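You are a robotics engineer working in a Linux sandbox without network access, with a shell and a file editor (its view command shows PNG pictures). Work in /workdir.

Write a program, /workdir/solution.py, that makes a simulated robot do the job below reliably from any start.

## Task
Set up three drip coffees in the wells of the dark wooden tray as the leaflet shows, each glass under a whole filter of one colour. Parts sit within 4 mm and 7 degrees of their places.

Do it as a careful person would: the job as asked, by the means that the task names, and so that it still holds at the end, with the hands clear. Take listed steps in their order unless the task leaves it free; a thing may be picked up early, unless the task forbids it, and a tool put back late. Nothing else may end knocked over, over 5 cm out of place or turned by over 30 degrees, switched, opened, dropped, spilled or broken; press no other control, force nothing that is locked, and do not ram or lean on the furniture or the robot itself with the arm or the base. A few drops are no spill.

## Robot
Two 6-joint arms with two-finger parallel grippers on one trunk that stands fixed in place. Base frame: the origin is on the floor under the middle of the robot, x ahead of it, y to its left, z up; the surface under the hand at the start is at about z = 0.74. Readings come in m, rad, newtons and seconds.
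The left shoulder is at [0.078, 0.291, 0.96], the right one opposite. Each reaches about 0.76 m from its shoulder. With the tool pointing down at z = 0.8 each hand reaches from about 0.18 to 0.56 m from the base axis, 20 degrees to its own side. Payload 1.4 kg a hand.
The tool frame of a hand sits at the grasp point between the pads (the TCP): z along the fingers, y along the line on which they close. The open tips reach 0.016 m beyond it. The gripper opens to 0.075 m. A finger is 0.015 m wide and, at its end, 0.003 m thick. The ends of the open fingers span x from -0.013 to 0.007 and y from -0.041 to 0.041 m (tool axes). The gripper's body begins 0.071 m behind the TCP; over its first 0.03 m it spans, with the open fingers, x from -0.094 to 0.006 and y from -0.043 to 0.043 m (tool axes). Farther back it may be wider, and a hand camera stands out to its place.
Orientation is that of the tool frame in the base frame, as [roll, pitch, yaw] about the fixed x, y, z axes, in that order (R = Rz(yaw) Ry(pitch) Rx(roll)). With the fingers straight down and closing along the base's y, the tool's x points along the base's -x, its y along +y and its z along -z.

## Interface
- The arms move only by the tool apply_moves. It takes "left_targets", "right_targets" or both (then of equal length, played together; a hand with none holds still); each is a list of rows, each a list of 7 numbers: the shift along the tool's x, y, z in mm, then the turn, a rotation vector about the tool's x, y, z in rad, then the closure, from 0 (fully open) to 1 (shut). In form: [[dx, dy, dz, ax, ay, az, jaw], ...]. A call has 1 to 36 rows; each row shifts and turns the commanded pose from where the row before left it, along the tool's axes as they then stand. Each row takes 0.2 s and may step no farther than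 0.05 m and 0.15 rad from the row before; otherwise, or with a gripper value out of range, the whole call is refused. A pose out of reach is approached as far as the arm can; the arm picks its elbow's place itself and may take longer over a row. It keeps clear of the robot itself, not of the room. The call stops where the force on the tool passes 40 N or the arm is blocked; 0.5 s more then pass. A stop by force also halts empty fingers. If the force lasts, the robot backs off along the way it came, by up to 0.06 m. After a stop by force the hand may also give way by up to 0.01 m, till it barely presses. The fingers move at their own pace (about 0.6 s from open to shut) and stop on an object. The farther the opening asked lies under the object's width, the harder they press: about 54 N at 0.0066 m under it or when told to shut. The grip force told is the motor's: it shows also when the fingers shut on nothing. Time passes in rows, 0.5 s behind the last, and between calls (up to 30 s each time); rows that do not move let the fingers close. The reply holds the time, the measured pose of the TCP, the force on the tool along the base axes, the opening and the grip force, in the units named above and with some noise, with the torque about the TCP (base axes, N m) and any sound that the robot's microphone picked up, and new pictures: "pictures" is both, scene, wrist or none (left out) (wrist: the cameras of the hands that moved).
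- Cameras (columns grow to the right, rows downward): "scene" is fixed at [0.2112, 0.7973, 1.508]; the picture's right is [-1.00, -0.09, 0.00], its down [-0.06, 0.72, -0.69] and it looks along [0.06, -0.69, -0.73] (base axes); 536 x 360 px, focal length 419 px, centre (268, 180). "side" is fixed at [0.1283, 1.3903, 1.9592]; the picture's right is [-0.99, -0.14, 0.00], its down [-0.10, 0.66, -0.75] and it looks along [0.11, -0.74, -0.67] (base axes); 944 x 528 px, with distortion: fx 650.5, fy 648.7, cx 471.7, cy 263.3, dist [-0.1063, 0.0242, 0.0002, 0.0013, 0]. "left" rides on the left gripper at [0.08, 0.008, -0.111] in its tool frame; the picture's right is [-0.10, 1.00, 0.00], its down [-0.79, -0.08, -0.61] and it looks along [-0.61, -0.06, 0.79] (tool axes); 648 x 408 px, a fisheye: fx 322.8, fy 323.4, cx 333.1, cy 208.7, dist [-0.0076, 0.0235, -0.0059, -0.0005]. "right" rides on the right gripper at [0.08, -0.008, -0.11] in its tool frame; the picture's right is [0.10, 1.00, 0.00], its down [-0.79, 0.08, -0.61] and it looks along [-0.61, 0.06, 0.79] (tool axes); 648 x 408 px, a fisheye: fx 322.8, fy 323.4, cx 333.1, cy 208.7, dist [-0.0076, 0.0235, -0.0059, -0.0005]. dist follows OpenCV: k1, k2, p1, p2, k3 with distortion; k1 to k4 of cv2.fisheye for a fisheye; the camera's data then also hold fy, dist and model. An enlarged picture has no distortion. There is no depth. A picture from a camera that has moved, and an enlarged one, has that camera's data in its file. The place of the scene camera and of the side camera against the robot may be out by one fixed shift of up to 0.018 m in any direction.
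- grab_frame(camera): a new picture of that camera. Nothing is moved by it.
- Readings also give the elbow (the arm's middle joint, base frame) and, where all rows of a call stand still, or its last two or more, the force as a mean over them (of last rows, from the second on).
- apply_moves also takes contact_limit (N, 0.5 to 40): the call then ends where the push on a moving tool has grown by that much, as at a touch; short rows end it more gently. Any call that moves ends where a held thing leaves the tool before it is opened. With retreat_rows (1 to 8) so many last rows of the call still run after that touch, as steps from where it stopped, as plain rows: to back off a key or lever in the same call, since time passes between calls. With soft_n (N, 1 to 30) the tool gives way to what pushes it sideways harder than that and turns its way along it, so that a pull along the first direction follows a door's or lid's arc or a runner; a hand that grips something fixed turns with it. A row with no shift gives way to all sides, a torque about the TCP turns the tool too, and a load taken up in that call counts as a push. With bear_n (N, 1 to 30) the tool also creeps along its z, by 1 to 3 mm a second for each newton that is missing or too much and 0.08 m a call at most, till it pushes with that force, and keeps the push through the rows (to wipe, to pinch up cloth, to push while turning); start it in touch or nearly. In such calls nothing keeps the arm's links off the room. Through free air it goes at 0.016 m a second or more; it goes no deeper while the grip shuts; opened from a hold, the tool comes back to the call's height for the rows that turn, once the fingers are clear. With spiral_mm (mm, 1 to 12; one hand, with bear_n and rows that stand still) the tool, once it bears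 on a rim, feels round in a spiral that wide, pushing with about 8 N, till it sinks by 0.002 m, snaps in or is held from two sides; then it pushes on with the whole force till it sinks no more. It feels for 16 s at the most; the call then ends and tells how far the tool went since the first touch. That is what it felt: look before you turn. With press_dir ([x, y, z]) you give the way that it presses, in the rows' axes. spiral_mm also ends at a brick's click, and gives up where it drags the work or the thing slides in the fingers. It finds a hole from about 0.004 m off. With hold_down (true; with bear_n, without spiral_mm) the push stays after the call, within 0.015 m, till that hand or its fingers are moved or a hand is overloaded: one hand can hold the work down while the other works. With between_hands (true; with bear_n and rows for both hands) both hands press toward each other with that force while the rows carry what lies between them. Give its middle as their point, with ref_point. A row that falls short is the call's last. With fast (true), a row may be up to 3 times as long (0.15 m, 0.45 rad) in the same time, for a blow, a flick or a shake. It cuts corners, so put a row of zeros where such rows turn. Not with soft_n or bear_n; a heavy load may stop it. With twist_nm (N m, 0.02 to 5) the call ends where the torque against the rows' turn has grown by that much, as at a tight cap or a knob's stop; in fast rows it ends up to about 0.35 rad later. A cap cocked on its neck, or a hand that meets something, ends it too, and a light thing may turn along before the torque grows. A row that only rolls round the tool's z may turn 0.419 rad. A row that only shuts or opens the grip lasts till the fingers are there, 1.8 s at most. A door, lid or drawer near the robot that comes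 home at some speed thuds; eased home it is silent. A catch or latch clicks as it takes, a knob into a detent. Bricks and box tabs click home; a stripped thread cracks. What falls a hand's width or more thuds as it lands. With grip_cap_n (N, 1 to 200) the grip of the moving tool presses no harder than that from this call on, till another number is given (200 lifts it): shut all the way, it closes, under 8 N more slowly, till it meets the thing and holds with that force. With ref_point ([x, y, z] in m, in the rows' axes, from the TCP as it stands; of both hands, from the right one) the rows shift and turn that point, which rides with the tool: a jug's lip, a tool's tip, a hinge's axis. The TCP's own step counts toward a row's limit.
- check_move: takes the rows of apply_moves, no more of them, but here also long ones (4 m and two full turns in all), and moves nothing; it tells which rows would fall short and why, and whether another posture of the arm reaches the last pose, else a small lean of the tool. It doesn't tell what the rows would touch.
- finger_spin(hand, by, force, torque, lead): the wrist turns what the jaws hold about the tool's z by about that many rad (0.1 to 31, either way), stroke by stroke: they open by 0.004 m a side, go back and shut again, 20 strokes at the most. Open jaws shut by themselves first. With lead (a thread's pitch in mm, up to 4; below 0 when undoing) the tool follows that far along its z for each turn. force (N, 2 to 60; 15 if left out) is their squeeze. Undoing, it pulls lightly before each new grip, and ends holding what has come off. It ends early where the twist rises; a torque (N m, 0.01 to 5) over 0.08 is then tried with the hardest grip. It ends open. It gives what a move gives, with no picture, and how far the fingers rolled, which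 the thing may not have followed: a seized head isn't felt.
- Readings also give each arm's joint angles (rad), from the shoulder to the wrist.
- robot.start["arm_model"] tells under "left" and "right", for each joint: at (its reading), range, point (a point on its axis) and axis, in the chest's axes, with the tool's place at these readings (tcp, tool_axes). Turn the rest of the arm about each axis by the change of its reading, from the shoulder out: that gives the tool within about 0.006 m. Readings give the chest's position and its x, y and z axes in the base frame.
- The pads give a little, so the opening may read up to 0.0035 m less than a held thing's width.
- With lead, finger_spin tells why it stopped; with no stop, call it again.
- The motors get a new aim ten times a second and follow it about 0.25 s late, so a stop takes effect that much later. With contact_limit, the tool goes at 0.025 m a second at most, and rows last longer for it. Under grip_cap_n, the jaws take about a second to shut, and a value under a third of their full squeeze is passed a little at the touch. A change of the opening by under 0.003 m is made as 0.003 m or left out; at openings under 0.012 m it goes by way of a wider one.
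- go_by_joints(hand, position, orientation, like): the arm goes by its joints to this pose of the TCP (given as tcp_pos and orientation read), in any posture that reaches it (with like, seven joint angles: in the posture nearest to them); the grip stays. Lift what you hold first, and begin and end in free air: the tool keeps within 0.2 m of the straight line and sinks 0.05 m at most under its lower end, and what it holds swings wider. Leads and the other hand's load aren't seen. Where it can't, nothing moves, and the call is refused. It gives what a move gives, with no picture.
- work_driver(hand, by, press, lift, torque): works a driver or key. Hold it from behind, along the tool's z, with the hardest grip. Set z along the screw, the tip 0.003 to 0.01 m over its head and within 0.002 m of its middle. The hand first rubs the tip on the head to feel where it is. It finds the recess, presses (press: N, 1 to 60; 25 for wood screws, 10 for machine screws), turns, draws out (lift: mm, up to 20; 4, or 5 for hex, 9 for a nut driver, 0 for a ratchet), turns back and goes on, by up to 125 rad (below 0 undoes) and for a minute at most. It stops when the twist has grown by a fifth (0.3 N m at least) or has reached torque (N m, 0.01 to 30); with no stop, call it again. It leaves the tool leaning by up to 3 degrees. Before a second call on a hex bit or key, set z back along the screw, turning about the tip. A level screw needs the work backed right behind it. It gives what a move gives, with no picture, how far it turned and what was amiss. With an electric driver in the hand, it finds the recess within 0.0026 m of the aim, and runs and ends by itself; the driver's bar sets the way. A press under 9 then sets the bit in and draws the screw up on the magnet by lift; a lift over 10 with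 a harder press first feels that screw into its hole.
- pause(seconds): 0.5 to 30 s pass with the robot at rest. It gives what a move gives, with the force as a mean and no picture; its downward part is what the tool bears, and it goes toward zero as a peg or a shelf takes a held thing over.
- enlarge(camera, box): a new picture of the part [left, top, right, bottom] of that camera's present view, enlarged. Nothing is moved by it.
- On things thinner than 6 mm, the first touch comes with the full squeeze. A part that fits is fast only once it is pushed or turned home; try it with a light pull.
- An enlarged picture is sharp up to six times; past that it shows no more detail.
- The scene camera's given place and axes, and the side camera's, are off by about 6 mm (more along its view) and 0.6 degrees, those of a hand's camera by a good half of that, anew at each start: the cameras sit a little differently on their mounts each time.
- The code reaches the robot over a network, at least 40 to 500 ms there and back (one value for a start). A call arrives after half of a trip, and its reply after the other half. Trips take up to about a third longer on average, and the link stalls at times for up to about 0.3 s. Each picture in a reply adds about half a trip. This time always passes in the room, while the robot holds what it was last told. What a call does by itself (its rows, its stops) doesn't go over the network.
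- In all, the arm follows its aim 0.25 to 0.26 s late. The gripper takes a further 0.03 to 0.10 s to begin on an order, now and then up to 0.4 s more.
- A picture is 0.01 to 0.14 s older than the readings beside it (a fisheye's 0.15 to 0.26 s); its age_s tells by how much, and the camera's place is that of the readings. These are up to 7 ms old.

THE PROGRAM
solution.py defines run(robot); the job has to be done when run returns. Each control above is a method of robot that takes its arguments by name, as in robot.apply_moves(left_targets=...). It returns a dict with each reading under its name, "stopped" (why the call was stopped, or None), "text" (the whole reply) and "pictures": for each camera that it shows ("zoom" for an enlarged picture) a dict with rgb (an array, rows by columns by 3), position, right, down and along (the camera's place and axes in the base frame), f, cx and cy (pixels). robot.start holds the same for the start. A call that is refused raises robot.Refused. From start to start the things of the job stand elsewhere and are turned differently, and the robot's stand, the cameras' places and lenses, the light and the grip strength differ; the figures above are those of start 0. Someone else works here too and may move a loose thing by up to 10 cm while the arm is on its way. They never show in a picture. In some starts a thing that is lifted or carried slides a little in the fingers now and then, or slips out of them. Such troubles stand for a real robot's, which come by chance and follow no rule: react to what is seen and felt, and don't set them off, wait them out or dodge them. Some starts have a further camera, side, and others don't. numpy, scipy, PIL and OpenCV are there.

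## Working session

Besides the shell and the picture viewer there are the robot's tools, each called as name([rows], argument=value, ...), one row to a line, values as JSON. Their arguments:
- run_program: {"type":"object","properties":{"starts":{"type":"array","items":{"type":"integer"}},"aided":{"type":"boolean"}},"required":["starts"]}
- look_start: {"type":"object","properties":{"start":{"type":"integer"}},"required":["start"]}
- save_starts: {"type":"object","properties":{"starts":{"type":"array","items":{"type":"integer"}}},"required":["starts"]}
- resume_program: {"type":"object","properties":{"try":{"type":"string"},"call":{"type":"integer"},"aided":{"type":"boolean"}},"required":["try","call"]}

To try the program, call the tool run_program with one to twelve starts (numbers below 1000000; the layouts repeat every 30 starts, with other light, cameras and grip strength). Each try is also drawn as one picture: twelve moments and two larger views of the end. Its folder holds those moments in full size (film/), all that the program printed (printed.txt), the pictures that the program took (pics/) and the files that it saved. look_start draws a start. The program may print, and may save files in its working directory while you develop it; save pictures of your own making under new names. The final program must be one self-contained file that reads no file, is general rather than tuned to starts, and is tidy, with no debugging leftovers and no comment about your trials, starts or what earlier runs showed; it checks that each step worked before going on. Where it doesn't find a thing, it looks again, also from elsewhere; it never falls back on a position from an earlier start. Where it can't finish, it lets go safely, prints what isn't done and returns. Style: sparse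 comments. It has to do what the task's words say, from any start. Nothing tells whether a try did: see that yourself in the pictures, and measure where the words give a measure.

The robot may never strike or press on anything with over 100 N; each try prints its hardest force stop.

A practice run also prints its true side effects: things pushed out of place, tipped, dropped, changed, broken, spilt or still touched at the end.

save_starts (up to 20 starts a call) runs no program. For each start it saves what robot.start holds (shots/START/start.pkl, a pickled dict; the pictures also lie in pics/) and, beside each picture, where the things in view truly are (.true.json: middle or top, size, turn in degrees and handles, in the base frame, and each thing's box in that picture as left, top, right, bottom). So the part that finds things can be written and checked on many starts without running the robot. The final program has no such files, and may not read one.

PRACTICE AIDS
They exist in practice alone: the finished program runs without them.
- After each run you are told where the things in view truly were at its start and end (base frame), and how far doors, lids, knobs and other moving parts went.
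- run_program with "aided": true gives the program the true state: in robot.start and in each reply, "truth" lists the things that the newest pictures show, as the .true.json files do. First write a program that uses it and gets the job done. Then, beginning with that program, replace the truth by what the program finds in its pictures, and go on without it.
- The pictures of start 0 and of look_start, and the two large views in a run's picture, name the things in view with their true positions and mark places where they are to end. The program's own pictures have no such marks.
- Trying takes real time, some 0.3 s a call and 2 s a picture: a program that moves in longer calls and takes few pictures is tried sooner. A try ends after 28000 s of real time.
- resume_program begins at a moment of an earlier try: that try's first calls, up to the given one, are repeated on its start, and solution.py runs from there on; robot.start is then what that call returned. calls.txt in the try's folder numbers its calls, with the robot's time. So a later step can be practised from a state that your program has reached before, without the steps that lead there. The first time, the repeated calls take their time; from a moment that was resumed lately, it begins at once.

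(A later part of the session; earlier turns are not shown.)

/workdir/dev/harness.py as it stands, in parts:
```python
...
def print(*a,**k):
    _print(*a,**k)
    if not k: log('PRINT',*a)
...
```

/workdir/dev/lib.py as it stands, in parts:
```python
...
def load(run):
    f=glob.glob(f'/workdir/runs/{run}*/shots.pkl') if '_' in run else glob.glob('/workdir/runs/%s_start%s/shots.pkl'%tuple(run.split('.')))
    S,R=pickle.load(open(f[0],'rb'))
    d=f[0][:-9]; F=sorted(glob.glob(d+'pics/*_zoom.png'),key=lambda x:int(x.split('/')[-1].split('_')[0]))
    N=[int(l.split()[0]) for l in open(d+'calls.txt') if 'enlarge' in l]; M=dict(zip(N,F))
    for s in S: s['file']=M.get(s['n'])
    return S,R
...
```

```bash
cd /workdir && cat src/f_plan.py
```

```text
# ---------------------------------------------------------------- where a hand fits

@dataclass
class Handling:
    """Heights are over the part's own foot."""
    opening: float  # to go over it
    width: float  # as read while it is held
    tips: float  # height of the fingertips
    touch: float  # where the pads bear, over the fingertips
    seat: float  # over the foot of what it rests on
    depth: float  # how far it sinks into that


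HANDLING = {kind: Handling(*np.array(sizes) * MM) for kind, sizes in {
    "glass": (75, 60.5, 57, 14, 11, 7),
    "plate": (75, 64, 10.5, 3.5, 72, 6),
    "chamber": (75, 57, 36, 13, 7.6, 8),
    "press": (36, 11, 21, 7, 22, 34),
    "lid": (38, 14, 15, 7, 49.8, 6)}.items()}
TILTS = np.array([0.1, 0.2, 0.3, 0.4, 0.5, 0.6, 0.7, 0.8, 0.9, 1.0])
TURNS = np.linspace(-1.4, 1.4, 15)
HOVER = 0.035
SPARE = 0.007  # nearer than this to its full stretch an arm cannot be steered


def grasp_at(kind, pose, heading, tilt):
    """The tool's place and axes that put the part's axis through the middle of the pads."""
    handling, R = HANDLING[kind], tool_rot(heading, tilt)
    end, h = 10.6 * MM, handling.touch
    far = np.minimum(h / np.tan(tilt), end * np.cos(tilt) + (h - end * np.sin(tilt)) * np.tan(0.72 - tilt))
    middle = (far - h * np.tan(tilt)) / 2
    corner = UP * handling.tips - np.cross(R[..., 1], UP) * np.asarray(middle)[..., None]
    return pose.out(corner - R @ (np.array([6.5, 0, 16]) * MM)), pose.R @ R


def hand_points(opening):
    """Points on the fingers, and on the rest of the hand, in the tool frame."""
    gap = opening / 2 / MM
    fingers = [(x, side * y, z) for z, thick in ((16, 3), (2, 5.5), (-12, 8), (-30, 16)) for side in (1, -1)
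               for x in (7, 0.45 * z - 6, 0.9 * z - 19) for y in (gap, gap + thick)]
    rest = [(x, side * y, -52) for x in (7, -25, -60, -94) for y in (gap, gap + 24) for side in (1, -1)]
    rest += [(x, y, z) for x in (7, -44, -94) for y in (-45, 0, 45) for z in (-71, -101)]
    rest += [(x, y, z) for x, z in ((40, -125), (72, -125), (86, -142), (102, -129), (89, -111)) for y in (-20, 0, 20)]
    rest += [(x, y, z) for x in (-9, -130) for y in (-32, 0, 32) for z in (-136, -170, -205, -240)]
    return np.array(fingers) * MM, np.array(rest) * MM


def clearance(points, posts):
    """The least distance of each set of points from the posts (x, y, radius, top) and the robot's stand."""
    aside = np.hypot(points[..., :1] - posts[:, 0], points[..., 1:2] - posts[:, 1]) - posts[:, 2]
    above = points[..., 2:] - posts[:, 3]
    apart = np.where((aside > 0) & (above > 0), np.hypot(aside, above), np.maximum(aside, above))
    stand = np.max([points[..., 0] - 0.155, np.abs(points[..., 1]) - 0.39, points[..., 2] - 0.9], axis=0)
    return np.minimum(apart.min(-1, initial=1.0), stand).min(-1)


def post(kind, pose):
    hull = pose.out(np.vstack([ring(r, z, 8)[0] for r, z in SHAPES[kind].hull]))
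    middle = (hull.min(0) + hull.max(0)) / 2
    return [*middle[:2], flat(hull - middle).max(), hull[:, 2].max()]


def hand_costs(arm, tcp, R, opening, posts, beside, rise, ease, wall):
    """How awkward these tool poses are for reach and room; the fingers only mind the posts `beside`."""
    cost = 0 * tcp[..., 0]
    for z, least, weight in ((0.0, SPARE, 2.0), (rise, 0.0, 0.5)):
        angles, spare = arm.solve(tcp + UP * z, R)
        free = (angles > arm.chain.low + 0.06).all(-1) & (angles < arm.chain.high - 0.06).all(-1)
        cost += np.where(free & (spare > least), weight * np.maximum(1 - spare / ease, 0) ** 2, np.inf)
    ok = np.isfinite(cost)
    fingers, rest = (tcp[ok][:, None] + points @ R[ok].transpose(0, 2, 1) for points in hand_points(opening))
    room = np.min([clearance(fingers, beside), clearance(rest, posts), rest[..., 2].min(-1) - TABLE,
                   (wall + 0.25 * (rest[..., 2] - TABLE) - rest[..., 0]).min(-1)], axis=0)
    cost[ok] += np.where(room > 0.003, 4 * np.maximum(1 - room / 0.022, 0) ** 2, np.inf)
    return cost


@dataclass
class Move:
    cost: float
    part: Part = None
    arm: Arm = None
    tilt: float = 0.0
    pick: float = 0.0  # headings
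    place: float = 0.0
    slot: int = None  # the coffee that it goes to, or else
    spot: np.ndarray = None  # a place on the table


class Planner:
    FAIR = 4.0

    def __init__(self, world, arms):
        self.world, self.arms = world, arms
        self.stacks = [[], [], []]
        footprints = [part.pose.out(ring(0.012, 0, 8)[0]) for part in world.standing()]
        self.ground = ConvexHull(np.vstack(footprints)[:, :2]).equations
        plates = np.array([part.pose.p for part in world.standing() if part.pose.p[2] > TABLE + RAIL - 0.002])
        along = unit(plates[plates[:, 0].argmax()] - plates[plates[:, 0].argmin()]) if len(plates) else None
        self.rail = [[*(p + along * step)[:2], 0.024, TABLE + RAIL]
                     for p in plates for step in np.linspace(-0.06, 0.06, 5)]

    def bearer(self, slot, kind):
        """What this part of a coffee rests on, once that is in place."""
        below = [self.world.tray] + self.stacks[slot]
        level = KINDS.index(kind) - (kind == "lid")
        return below[level] if level < len(below) else None

    def seat(self, slot, kind):
        """Where the foot of this part of a coffee belongs: on its bearer, and drawn toward the well's axis."""
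        well = self.world.tray.pose.out(np.array([(1 - slot) * Tray.pitch, 0, 0]))
        bearer = self.bearer(slot, kind)
        if bearer is self.world.tray:
            base = well
        else:
            base = bearer.pose.p if bearer else self.seat(slot, KINDS[KINDS.index(kind) - 1 - (kind == "lid")])
        return base + np.r_[np.clip(0.3 * (well - base)[:2], -0.0006, 0.0006), HANDLING[kind].seat]

    def posts(self, without=None, built=0, loose=True):
        """All that stands about; `built` adds so many layers of the coffees ahead of time."""
        tray = self.world.tray.pose
        posts = [[*tray.out(np.array([x, y, 0]))[:2], 0.036, TABLE + Tray.height]
                 for x in np.linspace(-0.155, 0.155, 7) for y in (-0.028, 0.028)] + self.rail
        posts += [post(kind, upright(self.seat(slot, kind))) for slot in range(3) for kind in KINDS[:built]]
        posts += [post(part.kind, part.pose) for part in self.world.parts if part.standing and part is not without
                  and (part.slot is not None or loose and KINDS.index(part.kind) >= built - 1)]
        return np.array(posts)

    def wall(self, kind, p):
        """How far out the hand may go at table height: the leaflet may rise just behind a far part."""
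        backed = p[0] > self.world.tray.pose.p[0] + 0.08 and p[2] < TABLE + 0.01
        return p[0] + SHAPES[kind].radius + 0.025 if backed else 1.0

    def costs(self, arm, kind, pose, posts, picking):
        """For each tilt, the least cost of holding a part at this pose, and the heading that has it."""
        handling, p = HANDLING[kind], pose.p
        fine = not picking and p[2] > TABLE + 0.005
        headings = arm.chain.swing(p) + TURNS
        beside = posts[(flat(posts - np.r_[p, 0]) > 0.015) & (posts[:, 3] > p[2] + 0.006)]
        cost = 0.4 * TURNS ** 2 + hand_costs(
            arm, *grasp_at(kind, pose, headings[None], TILTS[:, None]),
            handling.opening if picking else min(handling.width + 0.013, Arm.WIDEST), posts, beside,
            HOVER + handling.depth * (p[2] > TABLE + 0.05), 0.065 if fine else 0.035, self.wall(kind, p))
        bias = (TILTS - 0.3) ** 2 * (10 if fine else 3)
        return cost.min(1) + np.where(fine & (TILTS > 0.75), np.inf, bias), headings[cost.argmin(1)]

    def between(self, part, start, end, posts, **goal):
        best = Move(np.inf)
        for arm in self.arms:
            if max(flat(start.p - arm.chain.base), flat(end - arm.chain.base)) < 0.76:
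                pick, picks = self.costs(arm, part.kind, start, posts, True)
                place, places = self.costs(arm, part.kind, upright(end), posts, False)
                k = np.argmin(pick + place)
                if pick[k] + place[k] < best.cost:
                    best = Move(pick[k] + place[k], part, arm, TILTS[k], picks[k], places[k], **goal)
        return best

    def direct(self, part, slot):
        return self.between(part, part.pose, self.seat(slot, part.kind), self.posts(part), slot=slot)

    def spots(self, radius, posts, near, count):
        """Free spots of the table, close to these points and apart from each other; and how cramped they are."""
        spots = np.mgrid[0.24:self.world.tray.pose.p[0] + 0.08:0.015, -0.55:0.55:0.015, TABLE:1].reshape(3, -1).T
        spots = spots[(spots[:, :2] @ self.ground[:, :2].T + self.ground[:, 2] < 0).all(1)]
        room = clearance(spots[:, None] - UP, posts) - radius
        cramped = 4 * np.maximum(1 - room / 0.04, 0) ** 2
        order, chosen = np.argsort(cramped + sum(flat(spots - p) for p in near)), []
        for k in order[room[order] > 0.012]:
            if len(chosen) < count and all(flat(spots[k] - other) > 0.035 for other, _ in chosen):
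                chosen.append((spots[k], cramped[k]))
        return chosen

    def aside(self, part, slot):
        """A move to a free spot of the table from where the part can reach its coffee when its turn comes."""
        now, later = self.posts(part), self.posts(part, KINDS.index(part.kind) + 1)
        start, seat, best = part.pose, self.seat(slot, part.kind), Move(np.inf)
        for spot, cramped in self.spots(part.shape.radius, self.posts(), (start.p, seat, seat), 40):
            move = self.between(part, start, spot, now, spot=spot)
            move.cost += cramped
            if move.cost < best.cost:
                move.cost += self.between(part, upright(spot), seat, later).cost
                best = min(best, move, key=lambda move: move.cost)
        return best

    def set_down(self, move):
        """A free spot of the table for a part that is already in the hand."""
        posts, k, options = self.posts(), np.argmin(np.abs(TILTS - move.tilt)), [move]
        for spot, cramped in self.spots(move.part.shape.radius, posts, [move.arm.tool.p], 60):
            costs, headings = self.costs(move.arm, move.part.kind, upright(spot), posts, False)
            options.append(replace(move, cost=costs[k] + cramped, place=headings[k], slot=None, spot=spot))
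        return min(options[1:] or options, key=lambda move: move.cost)

    def slots_for(self, part):
        if part.kind != "glass":
            return [COLOURS.index(part.colour)]
        return [slot for slot in range(3) if not self.stacks[slot]]

    def pick_cost(self, part, posts):
        return min(self.costs(arm, part.kind, part.pose, posts, True)[0].min() for arm in self.arms)

    def choose(self, tasks):
        """The next move for these (part, slot) pairs; it first saves any part that would be walled in."""
        move = min((self.direct(*task) for task in tasks), key=lambda move: move.cost)
        if move.cost > self.FAIR:
            relay = min((self.aside(*task) for task in tasks), key=lambda move: move.cost)
            if relay.cost + 1.5 < move.cost:
                return relay
        if move.part is None:
            return move
        fixed = self.posts(loose=False)
        after = np.vstack([fixed, post(move.part.kind, upright(self.seat(move.slot, move.part.kind)))])
        for part in self.world.parts:
            if part.standing and part.slot is None and part is not move.part and part.tries < 3:
                cost = self.pick_cost(part, after)
                if cost > self.FAIR and cost > self.pick_cost(part, fixed) + 1.5:
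                    rescue = self.aside(part, self.slots_for(part)[0])
                    if rescue.cost < cost + 2:
                        return rescue
        return move
```

```bash
cd /workdir && cat src/g_job.py; cat dev/harness.py
```

```text
# ---------------------------------------------------------------- the job

SURVEY = [(0.9, 0.36, 0.1), (0.35, 0.26, -0.25), (0.0, 0.36, 0.1), (0.25, 0.45, 0.45), (-0.45, 0.45, 0.45),
          (-0.9, 0.37, 0.1), (-0.7, 0.27, -0.25)]  # outward swing, radius and tilt


class Job:
    TRIES = 10

    def __init__(self, robot):
        self.belief = Belief()
        self.arms = [Arm(robot, name, self.belief) for name in ("left", "right")]
        self.world, self.planner = World(self.belief), None
        self.move, self.placings = None, 0
        self.upset, self.unchecked = False, []

    # -- getting about

    @staticmethod
    def perch(arm, swing, radius, tilt):
        heading = arm.side * swing
        return Pose(np.r_[arm.chain.base[:2] + radius * rot(UP * heading)[:2, 0], 1.0], tool_rot(heading, tilt))

    @staticmethod
    def within_reach(arm, tool):
        out = rot(UP * arm.chain.swing(tool.p))[:, 0]
        tool = Pose(tool.p + out * max(0.15 - flat(tool.p - arm.chain.base), 0), tool.R)
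        for _ in range(6):
            tool = Pose(tool.p - out * max(SPARE - arm.solve(tool.p, tool.R)[1], 0), tool.R)
        return tool

    def route(self, arm, start, goal, height):
        """Up, across at this height, and down."""
        turns = [rot(-UP * arm.chain.swing(end.p)) @ end.R for end in (start, goal)]
        turn = rotvec(turns[1] @ turns[0].T)
        path = [start.raised(z - start.p[2]) for z in np.arange(start.p[2] + 0.02, height, 0.02)]
        count = int(max(flat(goal.p - start.p) / 0.025, np.linalg.norm(turn) / 0.1)) + 1
        for share in np.linspace(0, 1, count + 1):
            p = np.r_[(start.p + share * (goal.p - start.p))[:2], height]
            path.append(Pose(p, rot(UP * arm.chain.swing(p)) @ rot(share * turn) @ turns[0]))
        path += [goal.raised(z - goal.p[2]) for z in np.arange(goal.p[2], height, 0.02)[::-1]]
        return [self.within_reach(arm, tool) for tool in path]

    def glide(self, arm, goal):
        """Goes to a pose in free air, no higher than it takes to clear all things."""
        start = arm.tool
        points = np.vstack(hand_points(arm.opening))
        if arm.load:
            points = np.vstack([points, arm.grip.out(ring(arm.load.shape.radius, 0, 12)[0])])
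        posts = self.planner.posts() if self.planner else np.array([[0.4, 0, 1, TABLE + 0.15]])
        lowest = max(start.p[2], goal.p[2])
        for height in lowest + np.arange(0, max(1.03 - lowest, 0.01), 0.015):
            path = self.route(arm, start, goal, height)
            room = clearance(np.array([tool.out(points) for tool in path]), posts)
            leeway = np.array([min(np.linalg.norm(tool.p - end.p) for end in (start, goal)) for tool in path])
            if (room > np.minimum(0.024, 0.5 * leeway - 0.01)).all():
                break
        arm.follow(path)

    def park(self, arm):
        if not arm.parked:
            self.glide(arm, self.perch(arm, *SURVEY[0]))
            if arm.adrift:
                arm.anchor()
            arm.parked = True

    def travel(self, arm, goal):
        self.park(self.arms[arm is self.arms[0]])
        self.glide(arm, goal)

    def rise(self, arm, height, step=0.015):
        arm.straight(self.within_reach(arm, arm.tool.raised(height)), step)

    def lower(self, arm, goal, point, height, leeway):
        """Brings a point of the tool frame to this height over its goal, sinking only while it is in line."""
        target, level, stuck = goal.out(point), None, 0
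        for _ in range(70):
            tool = arm.tool
            off = tool.out(point) - target
            left = off[2] - height
            in_line = flat(off) < leeway(off[2]) * (1 + 0.1 * stuck)
            if in_line and left < 0.0008:
                return True
            stuck = stuck + 1 if level is not None and off[2] > level - 0.0005 else 0
            if stuck == 0:
                level = off[2]
            if stuck > 12:
                return False
            sink = min(left, 0.0015 + 0.25 * left, 4 * leeway(off[2])) if in_line or left < 0 else 0.0
            turn = rotvec(goal.R @ tool.R.T)
            R = rot(turn * np.clip(np.linalg.norm(turn) / 0.03, 0.3, 1)) @ tool.R
            arm.nudge(point, Pose(target + UP * (off[2] - sink), R))
        return False

    # -- finding things

    def survey(self):
        shots = []
        for arm in self.arms:
            self.park(arm)
        for arm in self.arms:
            calibrated = False
            for stop in SURVEY:
                self.travel(arm, self.perch(arm, *stop))
                calibrated = calibrated or arm.calibrate()
                shots.append(arm.shoot())
                self.world.digest(shots[-1], search=True)
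            if not calibrated:
                raise Trouble(f"the {arm.name} camera does not make out its fingers")
        self.world.start_over(self.arms)
        for shot in shots:
            self.world.digest(shot, search=True)
        self.hunt(self.world.unsure())
        if not self.world.tray.standing:
            raise Trouble("the tray is not to be found")
        self.planner = Planner(self.world, self.arms)

    def go_over(self, spot, turn=0.0):
        """Takes the handier arm to where its camera has a spot in plain view."""
        arm = min(self.arms, key=lambda arm: flat(spot - arm.chain.base) + 0.05 * arm.parked)
        tilt = np.interp(flat(spot - arm.chain.base), [0.15, 0.4, 0.7], [-0.3, 0.1, 0.5])
        heading = arm.chain.swing(spot) + turn
        back = rot(UP * heading)[:, 0] * (0.02 + (1.04 - spot[2]) * tilt)
        self.travel(arm, Pose(np.r_[(spot - back)[:2], 0.97], tool_rot(heading, tilt)))
        return arm

    def hunt(self, parts):
        """Looks for these things, first about where they were and then all over the table."""
        spots = [part.pose.p if part.standing else part.last_seen for part in parts]
        spots = [np.r_[spot[:2], TABLE] for spot in spots if spot is not None]
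        grid = [np.array([x, y, TABLE]) for y in np.linspace(0.5, -0.5, 5) for x in (0.27, 0.48, 0.68)]
        if spots:
            grid.sort(key=lambda p: flat(p - spots[0]))
        for spot, turn in [(spot, turn) for turn in (0.0, 0.7, -0.7) for spot in spots] + [(p, 0.0) for p in grid]:
            if all(part.sure for part in parts):
                return
            self.world.digest(self.go_over(spot, turn).shoot(), search=True)
            for part in parts:
                if part.standing and part.merit > 0 and not part.sure:
                    self.world.digest(self.go_over(part.pose.p, turn - 0.3).shoot(), search=True)
        for part in parts:
            part.standing = part.standing and part.merit > 0

    def close_look(self, arm, part, p, skip=None):
        """Takes in a near picture of what the hand holds and of a part's place."""
        around = [arm.tool.into(p + ring(part.shape.radius + 0.018, z, 12)[0]) for z in (-0.02, part.shape.height)]
        if arm.load:
            around += [arm.grip.out(ring(part.shape.radius + 0.008, z, 12)[0]) for z in (0, part.shape.height)]
        shot = arm.shoot(np.vstack(around))
        if arm.load:
            self.check_grip(shot)
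        return (shot, *self.world.digest(shot, skip=skip))

    def take_out(self, part):
        if part.slot is not None:
            self.planner.stacks[part.slot].remove(part)
        part.standing, part.slot, part.last_seen = False, None, part.pose.p

    def inspect(self, arm, part):
        """Looks whether the top part of a coffee sits in its place; if not, it no longer counts as set."""
        seat = self.planner.seat(part.slot, part.kind)
        for turn in (None, 0.5, -0.5):
            if arm is None or turn:
                arm = self.go_over(seat, turn or 0.0)
            shot, view, _ = self.close_look(arm, part, seat, skip=part)
            fits = [self.world.track(view, shot, part, slack) for slack in ((0.0015, 0.03), (0.005, 0.15))]
            if not any(fits):
                continue
            fit = max(filter(None, fits), key=lambda fit: fit.quality + 0.04 * (fit is fits[0]))
            off, sight = fit.pose.p - seat, unit(seat - view.camera.p)
            if lean(fit.pose.R[:, 2]) < 0.06 and np.linalg.norm(off - 0.6 * sight * (off @ sight)) < 0.0035:
                if part.kind != "press":
                    self.world.absorb(view, shot, part, fit)
                return True
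            if turn and fit.quality > 0.5:
                self.take_out(part)
                part.lay(fit.pose)
                return False
        self.take_out(part)
        return False

    # -- handling

    def check_grip(self, shot):
        """Measures how the part sits in the fingers."""
        arm = shot.arm
        if arm.empty:
            raise Trouble(f"the {arm.load} has left the fingers")
        view = View(shot.picture, None)
        self.world.aim_view(view, shot, arm.load, (arm.tool @ arm.grip).p)
        about = np.eye(6)
        about[:3, 3:] = -skew(arm.tool.R @ arm.grip.p)
        fits = [view.fit(arm.load.shape, arm.tool @ arm.grip, about @ spread([shift] * 3, [turn] * 3) @ about.T)
                for shift, turn in ((0.0015, 0.03), (0.004, 0.12), (0.008, 0.3))]
        fit = max(fits, key=lambda fit: fit.quality + 0.03 * (fit is fits[0]) if fit and fit.share > 0.2 else 0)
        if fit and fit.quality > 0.42:
            arm.grip = arm.tool.inv() @ fit.pose
        return fit

    def pick(self, move):
        """Takes hold of the part, unless things are not where the plan has them."""
        arm, part, handling = move.arm, move.part, HANDLING[move.part.kind]
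        top = part.shape.height - handling.tips

        def goal(height=0.0):
            tool = Pose(*grasp_at(part.kind, part.pose, move.pick, move.tilt))
            return self.within_reach(arm, tool.raised(height)) if height else tool

        arm.open_to(handling.opening)
        planned = {thing: thing.pose.p for thing in self.world.standing()}
        self.travel(arm, goal(top + HOVER))
        part.loosen(0.002)
        self.world.digest(arm.shoot(), search=True)
        if any(flat(thing.pose.p - p) > 0.012 for thing, p in planned.items()):
            return
        for height in (top + 0.015, top * 0.5 + 0.008):
            arm.straight(goal(height))
            part.loosen(0.001)
            if part not in self.close_look(arm, part, part.pose.p)[2]:
                self.take_out(part)
                self.rise(arm, top + HOVER - height)
                return
        if not self.lower(arm, goal(), np.zeros(3), 0.0, lambda height: 0.001 + 0.1 * max(height, 0)):
            raise Trouble(f"the fingers do not get down to the {part}")
        arm.open_to(0.0, grip_cap_n=20)
        self.take_out(part)
        if abs(arm.opening - handling.width) > 0.005:
            raise Trouble(f"the fingers have missed the {part}")
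        arm.load, arm.grip = part, arm.tool.inv() @ part.pose
        arm.grip.p[1] -= arm.grip.out(UP * (handling.tips + handling.touch))[1]
        self.rise(arm, 0.02 + handling.depth * (part.pose.p[2] > TABLE + 0.05))
        self.check_grip(arm.shoot(arm.grip.out(np.vstack(
            [ring(part.shape.radius + 0.012, z, 12)[0] for z in (0, part.shape.height)]))))

    def place(self, move):
        """Sets the held part into its coffee or onto the table; it keeps hold of one that does not go in."""
        arm, part, handling = move.arm, move.part, HANDLING[move.part.kind]
        bearer = None if move.slot is None else self.planner.bearer(move.slot, part.kind)
        depth = handling.depth if bearer else 0.0

        def seat():
            return self.planner.seat(move.slot, part.kind) if bearer else move.spot

        def goal():
            R = tool_rot(move.place, move.tilt)
            R = levelled(R @ arm.grip.R[:, 2]) @ R
            return Pose(seat() - R @ arm.grip.p, R)

        def leeway(height):
            if not bearer:
                return 0.003
            return 0.0014 if height < depth - 0.002 else 0.0007 + 0.15 * max(height - depth - 0.002, 0)

        self.travel(arm, goal().raised(depth + HOVER))
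        if bearer:
            bearer.loosen(0.001)
        seen = self.close_look(arm, part, seat())[2]
        arm.straight(self.within_reach(arm, goal().raised(depth + 0.018)))
        seen += self.close_look(arm, part, seat())[2]
        if bearer and bearer not in seen:
            before = seat()
            if bearer not in self.world.digest(arm.shoot(), search=True)[1] or flat(seat() - before) > 0.008:
                raise Trouble(f"the {bearer} is not seen where it was")
        self.lower(arm, goal(), arm.grip.p, depth + 0.006, leeway)
        self.close_look(arm, part, seat())
        self.lower(arm, goal(), arm.grip.p, 0.0, leeway)
        self.close_look(arm, part, seat())
        held = arm.tool @ arm.grip
        if bearer and (held.p[2] > seat()[2] + 0.003 or flat(held.p - seat()) > 0.0035 or lean(held.R[:, 2]) > 0.07):
            self.rise(arm, max(seat()[2] + depth + 0.02 - held.p[2], 0.01), 0.008)
            return
        arm.open_to(handling.width + 0.013)
        arm.load = None
        part.put(seat(), 0.002)
        if bearer:
            part.slot = move.slot
            self.planner.stacks[move.slot].append(part)
        self.rise(arm, part.shape.height - handling.tips + 0.025, 0.008)
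        if bearer:
            self.inspect(arm, part)

    def recover(self):
        """Gets the hands clear after trouble, and has the coffees looked over."""
        self.upset, self.unchecked = False, [0, 1, 2]
        for arm in self.arms:
            if arm.load:
                arm.open_to(0.0)
                if arm.empty:
                    arm.load.last_seen, arm.load = arm.tool.p, None
            if not arm.parked:
                if not arm.load:
                    arm.open_to(max(arm.opening + 0.012, 0.036))
                self.rise(arm, 0.035)
                arm.anchor()

    # -- the order of things

    def tasks(self):
        """The (part, slot) pairs of the lowest layer that is still to be done."""
        for level, kind in enumerate(KINDS):
            tasks = [(part, slot) for part in self.world.parts
                     if part.kind == kind and part.slot is None and part.tries < self.TRIES
                     for slot in self.planner.slots_for(part) if len(self.planner.stacks[slot]) == level]
            if tasks:
                return tasks
        return []

    def step(self):
        """Does the next thing that is due; False once there is none."""
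        lost = [part for part in self.world.parts if not part.standing and part.tries < self.TRIES]
        if self.upset:
            self.recover()
        elif self.move and self.move.arm.load:
            self.placings += 1
            self.place(self.move if self.placings < 4 else self.planner.set_down(self.move))
        elif self.unchecked:
            stack = self.planner.stacks[self.unchecked[-1]]
            if not stack or self.inspect(None, stack[-1]):
                self.unchecked.pop()
        elif lost:
            self.hunt(lost)
            for part in lost:
                part.tries += 0 if part.standing else 5
        elif self.tasks():
            tasks = self.tasks()
            self.move, self.placings = self.planner.choose(tasks), 0
            if self.move.part:
                self.move.part.tries += 1
                self.pick(self.move)
            else:
                self.move = None
                for part in {part for part, _ in tasks}:
                    part.tries += 4
                    self.take_out(part)
        elif self.move:
            self.move, self.unchecked = None, [0, 1, 2]
        else:
            return False
        return True

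    def build(self):
        for _ in range(200):
            try:
                if not self.step():
                    return
            except Trouble as trouble:
                print("Trouble:", trouble)
                self.upset = True

    def finish(self):
        for arm in self.arms:
            with suppress(Trouble):
                self.park(arm)
        undone = [str(part) for part in self.world.parts if part.slot is None]
        print("Not in place: " + ", ".join(undone) if undone else "The three coffees are set up.")


def run(robot):
    job = Job(robot)
    try:
        job.survey()
        job.build()
    except Trouble as trouble:
        print("Stopped:", trouble)
    job.finish()


# ---- dev harness (not part of the program)
import pickle, time, traceback
LOG=open('log.txt','w',buffering=1); SHOTS=[]; TR={}; ROWS=[]
np.set_printoptions(precision=1,suppress=True,linewidth=200,floatmode='fixed')
def log(*a): _print('%4d %5.0f'%(Spy.n,Spy.t),*a,file=LOG)
class Spy:
    n=0; t=0; truth=[]
    def __init__(s,r): s.r=r; s.start=r.start; s.Refused=r.Refused
    def __getattr__(s,k):
        def f(**a):
            rep=getattr(s.r,k)(**a); Spy.n+=1; Spy.t=rep.get('time_s',Spy.t); Spy.last=rep
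            if k=='enlarge': Spy.truth=rep.get('truth') or []
            if rep.get('stopped'): log('STOPPED',rep['stopped'])
            for l in rep['text'].split('\n'):
                if 'sound' in l.lower() or 'hear' in l.lower(): log('SOUND',l)
            return rep
        return f
def true_of(part,p):
    c=[t for t in Spy.truth if t['name'].split()[-1]==part.kind and t['name'].split()[0] in('coffee',part.colour)]
    if not c: return None
    t=min(c,key=lambda t:flat(np.array(t['centre'])-p)); return np.array([*t['centre'][:2],t['foot_top_z'][0]]),t['tilt']
def wrap(cls,name,before=None,after=None):
    f=getattr(cls,name)
    def g(*a,**k):
        n=Spy.n
        if before: before(*a,**k)
        r=f(*a,**k)
        if after: g.calls=Spy.n-n; after(r,g.calls,*a,**k)
        return r
    setattr(cls,name,g)
def a_digest(r,n,W,shot,search=False,skip=None):
    view,conf=r; arm=shot.arm
    SHOTS.append(dict(n=getattr(shot,'n',Spy.n),pic={k:v for k,v in shot.picture.items() if k!='rgb'},cam=(view.camera.p,view.camera.R),mount=(arm.mount.p,arm.mount.R),op=shot.opening,hand=arm.name,angles=shot.angles,search=search,
        parts=[(p.kind,p.colour,p.pose.p,p.pose.R,p in conf,p.slot) for p in W.standing()],load=arm.load and (arm.load.kind,arm.load.colour,arm.grip.p,arm.grip.R),truth=Spy.truth))
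    log('  look',len(SHOTS)-1,arm.name[0],'f%d'%view.f,' '.join(p.colour[0]+p.kind[:2] for p in conf))
wrap(World,'digest',after=a_digest)
def a_track(r,n,W,view,shot,part,slack=None):
    if slack or np.linalg.norm(part.pose.p-view.camera.p)<.24 and Job.on: log('     fit',part.colour[0]+part.kind[:2],r and 'q%.2f s%.2f d%s lean%.1f'%(r.quality,r.share,(r.pose.p-part.pose.p)*1e3,np.degrees(lean(r.pose.R[:,2]))))
Job.on=False
wrap(World,'track',after=a_track)
def b_pick(J,m): Job.on=True; log('PICK',m.part,m.arm.name,'tilt %.1f cost %.1f'%(m.tilt,m.cost),'slot',m.slot,'spot',m.spot)
wrap(Job,'pick',before=b_pick,after=lambda r,n,J,m:log(' picked',bool(m.arm.load),'open %.1f'%(m.arm.opening*1e3)))
wrap(Job,'lower',after=lambda r,n,J,arm,goal,point,h,lee:log('  lower',r,n,'off',(arm.tool.out(point)-goal.out(point))*1e3,'turn',np.degrees(rotvec(arm.tool.R@goal.R.T)),'spare %.0f'%(1e3*arm.solve(goal.p,goal.R)[1]),'F',np.array(Spy.last.get(arm.name+'_wrist_force',0.))))
def a_grip(r,n,J,shot):
    arm=shot.arm; w=arm.tool@arm.grip; log('     grip',r and 'q%.2f'%r.quality,arm.grip.p*1e3,'lean %.1f'%np.degrees(lean(w.R[:,2])),'axis',np.degrees(arm.grip.R[:2,2]))
wrap(Job,'check_grip',after=a_grip)
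def a_place(r,n,J,m):
    t=true_of(m.part,m.part.pose.p); s=''
    if m.arm.load: return log(' KEPT HOLD')
    if t and m.slot is not None:
        b=J.planner.bearer(m.slot,m.part.kind)
        if b is not J.world.tray: u=true_of(b,b.pose.p); s='true rel %s est rel %s'%(u and (t[0]-u[0])*1e3,(m.part.pose.p-b.pose.p)*1e3)
    log(' placed',m.part,'truth',t and (t[0]*1e3,t[1]),s)
wrap(Job,'place',after=a_place)
wrap(Job,'inspect',after=lambda r,n,J,arm,p:(not r or n>2 and arm) and log(' INSPECT',p,r,n,'askew' if p.askew else ''))
wrap(Job,'hunt',before=lambda J,ps:ps and log('HUNT',*ps),after=lambda r,n,J,ps:ps and log(' hunted',n,*[(str(p),p.sure,p.pose.p*1e3) for p in ps]))
wrap(Job,'recover',before=lambda J:log('RECOVER'))
_print=print
def print(*a,**k):
    _print(*a,**k)
    if not k: log('PRINT',*a)
wrap(Arm,'shoot',after=lambda r,n,a,around=None:setattr(r,'n',Spy.n))
wrap(Arm,'calibrate',after=lambda r,n,a:log('calibrate',a.name,r,a.mount.p*1e3))
def a_survey(r,n,J):
    for a in J.arms: e=J.belief.x[a.index]; log(a.name,'dq',np.degrees(e[:6]),'tool',e[6:9]*1e3,np.degrees(e[9:12]),'base',e[12:15]*1e3)
    log('unsure',*J.world.unsure())
wrap(Job,'survey',after=a_survey)
def verdict(robot):
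    T=robot.grab_frame(camera='scene').get('truth') or []
    tray=[t for t in T if 'tray' in t['name']]
    if not tray: return 'no truth'
    a=np.radians(tray[0]['yaw'])%np.pi; bad=[]; worst=0
    for slot,c in enumerate(COLOURS):
        w=np.array(tray[0]['centre'][:2])+(1-slot)*.115*np.array([np.cos(a),np.sin(a)])
        for k,z in zip(KINDS,(.751,.823,.831,.853,.881)):
            c_=[t for t in T if t['name'].split()[-1]==k and t['name'].split()[0] in('coffee',c)]
            if not c_: bad.append(c+' '+k+' unseen'); continue
            t=min(c_,key=lambda t:flat(np.array(t['centre'][:2])-w)); d=flat(np.array(t['centre'][:2])-w); worst=max(worst,d)
            if d>.0039 or t['tilt']>3 or abs(t['foot_top_z'][0]-z)>.0025: bad.append('%s %s d%.0f t%d z%.3f'%(c,k,d*1e3,t['tilt'],t['foot_top_z'][0]))
    return 'VERDICT %s worst %.1f'%(bad[:4] or 'ok',worst*1e3)
_run=run
def run(robot):
    t=time.time()
    try: _run(Spy(robot))
    except Exception: log(traceback.format_exc()); print('CRASH',traceback.format_exc()[-400:])
    print(verdict(robot))
    pickle.dump((SHOTS,ROWS),open('shots.pkl','wb')); print('calls',Spy.n,'sim',Spy.t,'real %.0f'%(time.time()-t))
```

```bash
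cd /workdir && cat dev/lib.py dev/show.py dev/brief.sh; ls dev; ls runs 2>/dev/null | tail -30; ls
```

```text
import sys,glob
sys.path.insert(0,'/workdir')
from tools import *
for _f in sorted(glob.glob('/workdir/src/*.py')): exec(compile(open(_f).read(),_f,'exec'))
np.set_printoptions(precision=2,suppress=True,linewidth=170)
def draw(v,objs,k=1,im=None,col=(0,255,0)):
    if im is None: im=cv2.resize(v.rgb[:,:,::-1].astype(np.uint8),None,fx=k,fy=k,interpolation=cv2.INTER_CUBIC)
    for s,p in objs:
        for u in v.outline(s,p)[0]: cv2.circle(im,tuple(map(int,(u+.5)*k*16-8)),12,col,-1,cv2.LINE_AA,4)
    return im
def load(run):
    f=glob.glob(f'/workdir/runs/{run}*/shots.pkl') if '_' in run else glob.glob('/workdir/runs/%s_start%s/shots.pkl'%tuple(run.split('.')))
    S,R=pickle.load(open(f[0],'rb'))
    d=f[0][:-9]; F=sorted(glob.glob(d+'pics/*_zoom.png'),key=lambda x:int(x.split('/')[-1].split('_')[0]))
    N=[int(l.split()[0]) for l in open(d+'calls.txt') if 'enlarge' in l]; M=dict(zip(N,F))
    for s in S: s['file']=M.get(s['n'])
    return S,R
def view_of(s):
    v=View(dict(s['pic'],rgb=cv2.imread(s['file'])[:,:,::-1]),Pose(*s['cam'])); s['tool']=v.camera@Pose(*s['mount']).inv()
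    v.blockers=[(Fingers(s['op']),s['tool'])]; return v
from lib import *
# show.py RUN.START i j k ... [-raw] [-n cols] [-w width]
A=sys.argv[2:]; raw='-raw' in A; g=lambda k,d:int(A[A.index(k)+1]) if k in A else d
S,R=load(sys.argv[1]); ims=[]; W=g('-w',420)
for i in A:
    if i.startswith('-'): break
    s=S[int(i)]; v=view_of(s); im=cv2.imread(s['file'])
    if not raw:
        for k,c,p,R_,ok,slot in s['parts']:
            if v.framed(p,-100) and v.camera.into(p)[2]>.05: draw(v,[(SHAPES[k],Pose(p,R_))],1,im,(0,255,0) if ok else (255,0,255))
        if s['load']: draw(v,[(SHAPES[s['load'][0]],s['tool']@Pose(*s['load'][2:]))],1,im,(255,255,0))
    im=cv2.resize(im,None,fx=W/im.shape[1],fy=W/im.shape[1],interpolation=cv2.INTER_AREA); cv2.putText(im,i,(5,18),0,.6,(255,255,255),2); ims.append(im)
cv2.imwrite('v/show.png',mont(ims,g('-n',3)))
#!/bin/sh
# brief.sh RUN START [from-line count]
grep -h -v "  look\|     fit\|     grip\|lower True" /workdir/runs/$1_start$2/log.txt | sed -e 's/array//g' -e 's/  */ /g' | cut -c1-${W:-160} | tail -n +${3:-1} | head -${4:-40}
ba0.pkl
ba0.py
ba1.py
ba2.pkl
ba2.py
ba3.py
bird.py
brief.sh
cal1.pkl
cal1.py
cal2.py
cal3.py
close.py
col.py
crops.py
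desc.py
ed.py
feat.pkl
feat.py
feat2.py
feat3.py
fin0.py
fin1.py
fing.pkl
harness.py
kin0.py
lib.py
moved.py
nud.py
rows.py
show.py
stair.py
t1.py
t_det.py
t_plan.py
t_reach.py
t_why.py
vis0.py
x_desc.py
x_reach.py
x_stair.py
013_start39
013_start40
013_start41
013_start44
013_start45
013_start47
013_start48
013_start50
013_start51
013_start52
014_start50
015_start45
016_start45
017_start45
017_start50
017_start52
018_start36
018_start48
019_start60
019_start61
019_start62
019_start64
019_start65
019_start67
019_start69
019_start70
019_start74
019_start75
019_start76
019_start77
build.sh
dev
pics
runs
shots
solution.py
src
start0
tools.py
v
```

```bash
cd /workdir && head -40 runs/019_start69/log.txt | cut -c1-200; cat tools.py; ls shots | head -40
```

```text
   7    13 calibrate left True [  80.8    8.5 -110.0]
   9    15   look 0 l f359 
  12    21   look 1 l f359 bpl rpl cgl cgl
  15    26      fit cgl q0.95 s0.80 d[-0.5 -5.5  0.1] lean0.7
  15    26      fit bpl q0.94 s1.00 d[ 0.1 -1.0 -0.8] lean0.6
  15    26      fit cgl q0.83 s1.00 d[0.1 1.1 1.0] lean0.4
  15    26      fit rpl q0.94 s0.93 d[ 0.7 -0.2 -0.5] lean0.6
  15    26   look 2 l f359 cgl bpl cgl rpl bpr wtr cgl
  18    32      fit bpl q0.97 s0.61 d[3.3 0.6 2.8] lean0.2
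  18    32      fit rpl q0.95 s1.00 d[-0.1  0.5  0.8] lean0.4
  18    32      fit cgl q0.76 s1.00 d[-0.4  1.0  0.3] lean0.6
  18    32   look 3 l f359 bpl rpl cgl gpl
  21    38      fit wtr q0.81 s1.00 d[-3.7  0.6 -1.0] lean0.5
  21    38   look 4 l f359 wtr rli
  24    44      fit bpr q0.90 s1.00 d[-1.3  2.0  0.4] lean1.5
  24    44      fit wtr q0.73 s0.75 d[-0.1 -0.9 -1.0] lean0.7
  24    44      fit rli q0.94 s1.00 d[ 3.3 -2.7 -2.6] lean0.8
  24    44   look 5 l f359 bpr wtr rli rpr gli
  27    48      fit bpr q0.86 s1.00 d[-1.5  3.6  0.2] lean1.5
  27    48      fit cgl q0.77 s1.00 d[-1.6  0.5  1.5] lean0.6
  27    48      fit cgl q0.71 s0.73 d[-0.7 -0.6  0.4] lean0.4
  27    48      fit rpr q0.90 s0.90 d[ 0.0 -0.1  0.2] lean1.2
  27    48      fit wtr q0.75 s0.68 d[-0.1  0.2 -0.0] lean0.2
  27    48   look 6 l f359 bpr cgl cgl rpr wtr
  31    58 calibrate right True [  81.2   -8.8 -107.2]
  33    60      fit gli None
  33    60   look 7 r f359 bli
  36    66      fit gli q0.73 s1.00 d[-10.2  -0.5 -12.7] lean1.0
  36    66      fit rli q0.93 s1.00 d[ 2.5 -2.5 -7.1] lean0.6
  36    66      fit bli q0.90 s1.00 d[-6.6  7.3 -3.7] lean1.1
  36    66   look 8 r f359 gli rli bli rch gpr gch
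  39    71      fit rch q0.92 s1.00 d[ 3.7 -2.3 -0.4] lean0.3
  39    71      fit gpr q0.80 s1.00 d[ 0.8 -1.5  1.7] lean0.9
  39    71      fit gch q0.82 s1.00 d[-0.5 -0.2  1.0] lean0.1
  39    71      fit gli q0.82 s1.00 d[-0.3  1.6  0.5] lean0.3
  39    71      fit rli q0.91 s1.00 d[0.3 0.4 0.8] lean0.7
  39    71      fit rpr q0.91 s0.28 d[-1.8  0.6  1.2] lean7.3
  39    71      fit bli q0.91 s1.00 d[-1.1  1.1  0.4] lean0.9
  39    71      fit wtr q0.72 s0.60 d[ 0.0 -1.2 -0.2] lean0.5
  39    71   look 9 r f359 rch gpr gch gli rli rpr bli wtr
import pickle, json, glob, numpy as np, cv2
def mont(ims, n):
    ims=list(ims)
    h=max(i.shape[0] for i in ims); w=max(i.shape[1] for i in ims)
    ims=[np.pad(i,((0,h-i.shape[0]),(0,w-i.shape[1]),(0,0))) for i in ims]
    while len(ims)%n: ims.append(np.zeros_like(ims[0]))
    return np.vstack([np.hstack(ims[i:i+n]) for i in range(0,len(ims),n)])
def start(i): return pickle.load(open(f'/workdir/shots/{i}/start.pkl','rb'))
def truth(i):
    T=[]
    for f in glob.glob(f'/workdir/shots/{i}/pics/*.true.json'):
        for t in json.load(open(f))['things']:
            if not any(u['name']==t['name'] and np.allclose(u['centre'],t['centre'],atol=.003) for u in T): T.append(t)
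    return T
def plot(series, w=900, h=230, lim=None, title=''):
    im=np.full((h,w,3),255,np.uint8); lo,hi=lim or (min(map(np.min,series)),max(map(np.max,series)))
    Y=lambda y:int(h-10-(y-lo)/(hi-lo+1e-9)*(h-20))
    for y in np.arange(np.ceil(lo),hi,max(1,round((hi-lo)/10))): cv2.line(im,(0,Y(y)),(w,Y(y)),(220,220,220)); cv2.putText(im,'%g'%y,(0,Y(y)),0,.35,(0,0,0))
    for s,c in zip(series,[(0,0,0),(0,0,255),(255,0,0),(0,160,0),(200,0,200),(0,150,200)]):
        P=np.array([(int(20+i*(w-30)/len(s)),Y(y)) for i,y in enumerate(s)]); cv2.polylines(im,[P],False,c,1,cv2.LINE_AA)
        for p in P: cv2.circle(im,tuple(map(int,p)),1,c,-1)
    cv2.putText(im,title,(40,15),0,.5,(0,0,0)); return im
0
1
10
11
12
13
14
15
16
17
18
19
2
20
21
22
23
24
25
26
27
28
29
3
30
31
32
33
34
35
36
37
38
39
4
5
6
7
8
9
```

```bash
cd /workdir && python3 dev/show.py 019.69 0 1 2 14 15 16 -n 3 -w 520
```

```text
(no output)
```

View /workdir/v/show.png

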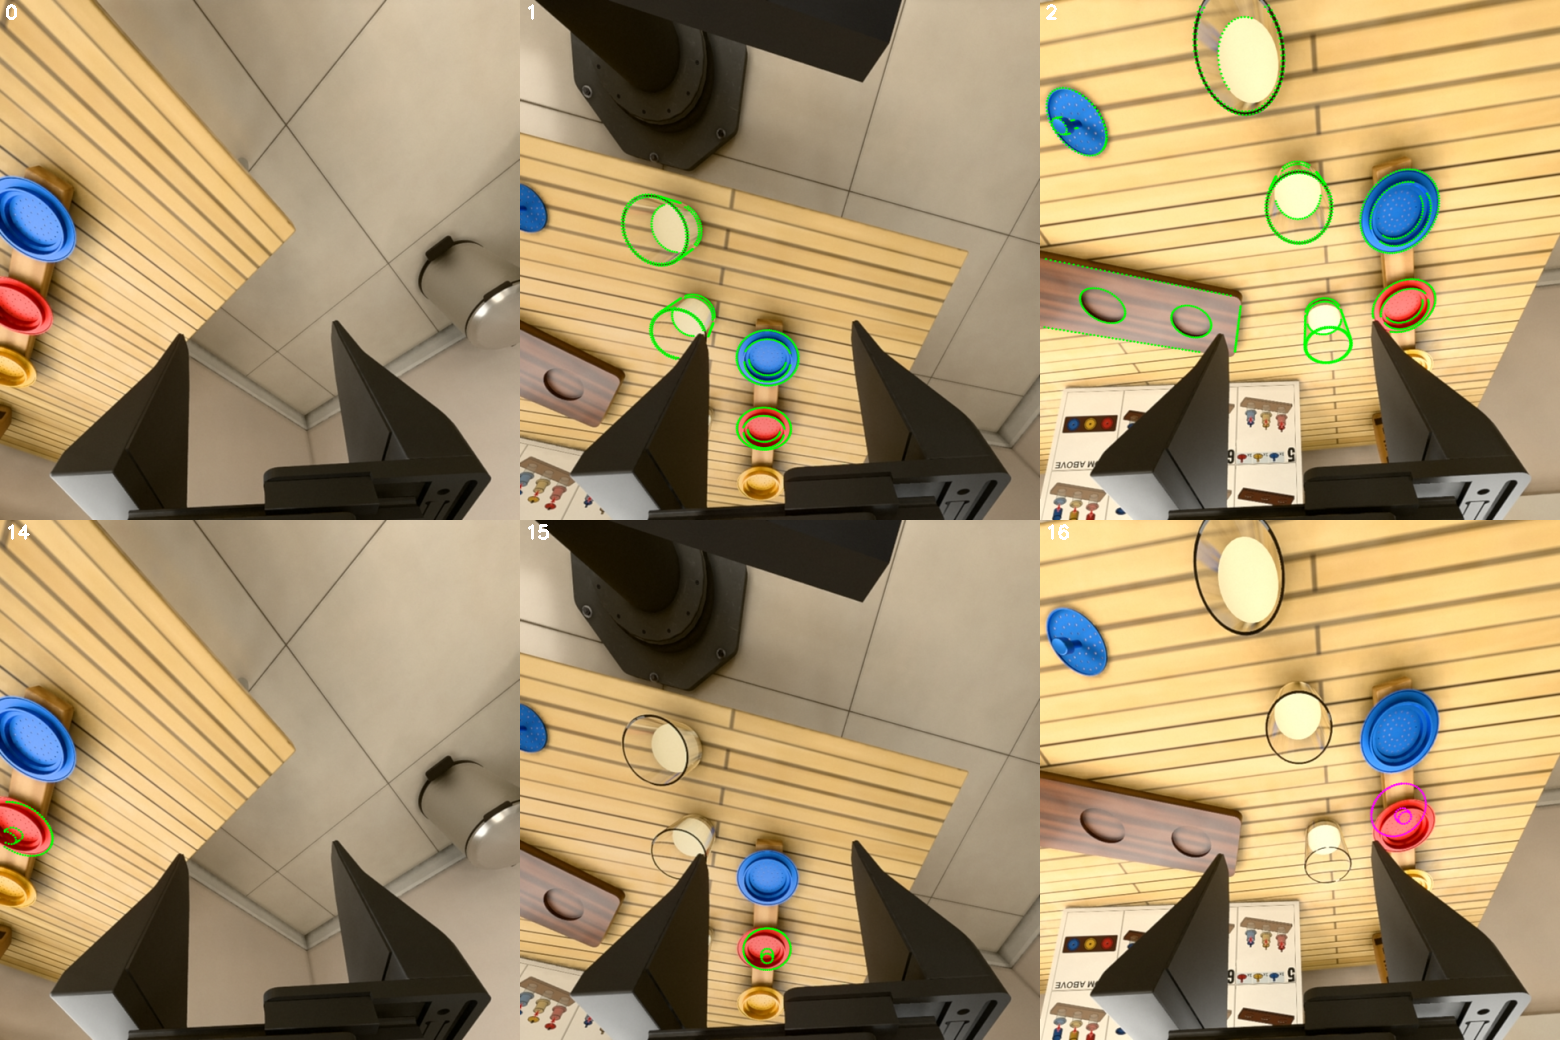

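```bash
cd /workdir && cat dev/t_det.py; ls runs; python3 - <<'E'
import pickle,glob
for f in sorted(glob.glob('runs/*/shots.pkl')):
    try:
        S,R=pickle.load(open(f,'rb')); print(f,len(S),list(S[0].keys())[-4:] if S else '', end=' | ')
    except Exception as e: print(f,e)
E
```

```text
from lib import *
import time
class Rob: pass
B,mounts,X=pickle.load(open('dev/ba2.pkl','rb'))
def report(W,T):
    E=[]
    for t in T:
        k=t['name'].split(); c=[p for p in W.standing() if p.kind==k[-1] and (k[0]=='coffee' or p.colour==k[0])]
        e=min([p.pose.p[:2]-t['centre'][:2] for p in c],key=np.linalg.norm) if c else np.array([np.nan]*2); E.append(e*1e3)
        if not np.linalg.norm(e)<.02: print('   BAD',t['name'],e)
    E=np.array(E); print('  mean',np.nanmean(E,0),'sd',np.nanstd(E,0))
for st in map(int,sys.argv[1:]):
    D=pickle.load(open(f'runs/008_start{st}/cal.pkl','rb')); r=Rob(); r.start=dict(D['start']); r.start['pictures']=start(st)['pictures']
    b=Belief(); arms={n:Arm(r,n,b) for n in('left','right')}; W=World(b)
    for n,a in arms.items(): a.mount=mounts[st,n]
    for i,d in enumerate([d for d in D['views'] if d['tag']=='wide']):
        a=arms[d['hand']]; t=time.time(); v,c=W.digest(Shot(a,d['pic'],a.chain.angles(Pose(d['p'],d['R'])),d['op']),True)
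        print(i,'%.1fs'%(time.time()-t),' '.join(p.colour[0]+p.kind[:2]+'%d'%(p.merit*100) for p in c))
    report(W,D['truth'])
003_start5
004_start5
005_start0
006_start5
007_start5
008_start0
008_start12
008_start2
008_start7
009_start3
009_start4
010_start3
010_start8
011_start8
012_start8
013_start31
013_start36
013_start39
013_start40
013_start41
013_start44
013_start45
013_start47
013_start48
013_start50
013_start51
013_start52
014_start50
015_start45
016_start45
017_start45
017_start50
017_start52
018_start36
018_start48
019_start60
019_start61
019_start62
019_start64
019_start65
019_start67
019_start69
019_start70
019_start74
019_start75
019_start76
019_start77
runs/011_start8/shots.pkl 0  | runs/012_start8/shots.pkl 133 ['search', 'parts', 'load', 'truth'] | runs/013_start31/shots.pkl 142 ['search', 'parts', 'load', 'truth'] | runs/013_start36/shots.pkl 106 ['search', 'parts', 'load', 'truth'] | runs/013_start39/shots.pkl 79 ['search', 'parts', 'load', 'truth'] | runs/013_start40/shots.pkl 155 ['search', 'parts', 'load', 'truth'] | runs/013_start41/shots.pkl 134 ['search', 'parts', 'load', 'truth'] | runs/013_start44/shots.pkl 135 ['search', 'parts', 'load', 'truth'] | runs/013_start45/shots.pkl 140 ['search', 'parts', 'load', 'truth'] | runs/013_start47/shots.pkl 120 ['search', 'parts', 'load', 'truth'] | runs/013_start48/shots.pkl 129 ['search', 'parts', 'load', 'truth'] | runs/013_start50/shots.pkl 87 ['search', 'parts', 'load', 'truth'] | runs/013_start51/shots.pkl 38 ['search', 'parts', 'load', 'truth'] | runs/013_start52/shots.pkl 129 ['search', 'parts', 'load', 'truth'] | runs/018_start36/shots.pkl 152 ['search', 'parts', 'load', 'truth'] | runs/018_start48/shots.pkl 166 ['search', 'parts', 'load', 'truth'] | runs/019_start60/shots.pkl 164 ['search', 'parts',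 'load', 'truth'] | runs/019_start61/shots.pkl 152 ['search', 'parts', 'load', 'truth'] | runs/019_start62/shots.pkl 152 ['search', 'parts', 'load', 'truth'] | runs/019_start64/shots.pkl 173 ['search', 'parts', 'load', 'truth'] | runs/019_start65/shots.pkl 193 ['search', 'parts', 'load', 'truth'] | runs/019_start67/shots.pkl 164 ['search', 'parts', 'load', 'truth'] | runs/019_start69/shots.pkl 87 ['search', 'parts', 'load', 'truth'] | runs/019_start70/shots.pkl 160 ['search', 'parts', 'load', 'truth'] | runs/019_start74/shots.pkl 152 ['search', 'parts', 'load', 'truth'] | runs/019_start75/shots.pkl 172 ['search', 'parts', 'load', 'truth'] | runs/019_start76/shots.pkl 191 ['search', 'parts', 'load', 'truth'] | runs/019_start77/shots.pkl 158 ['search', 'parts', 'load', 'truth'] | 
```

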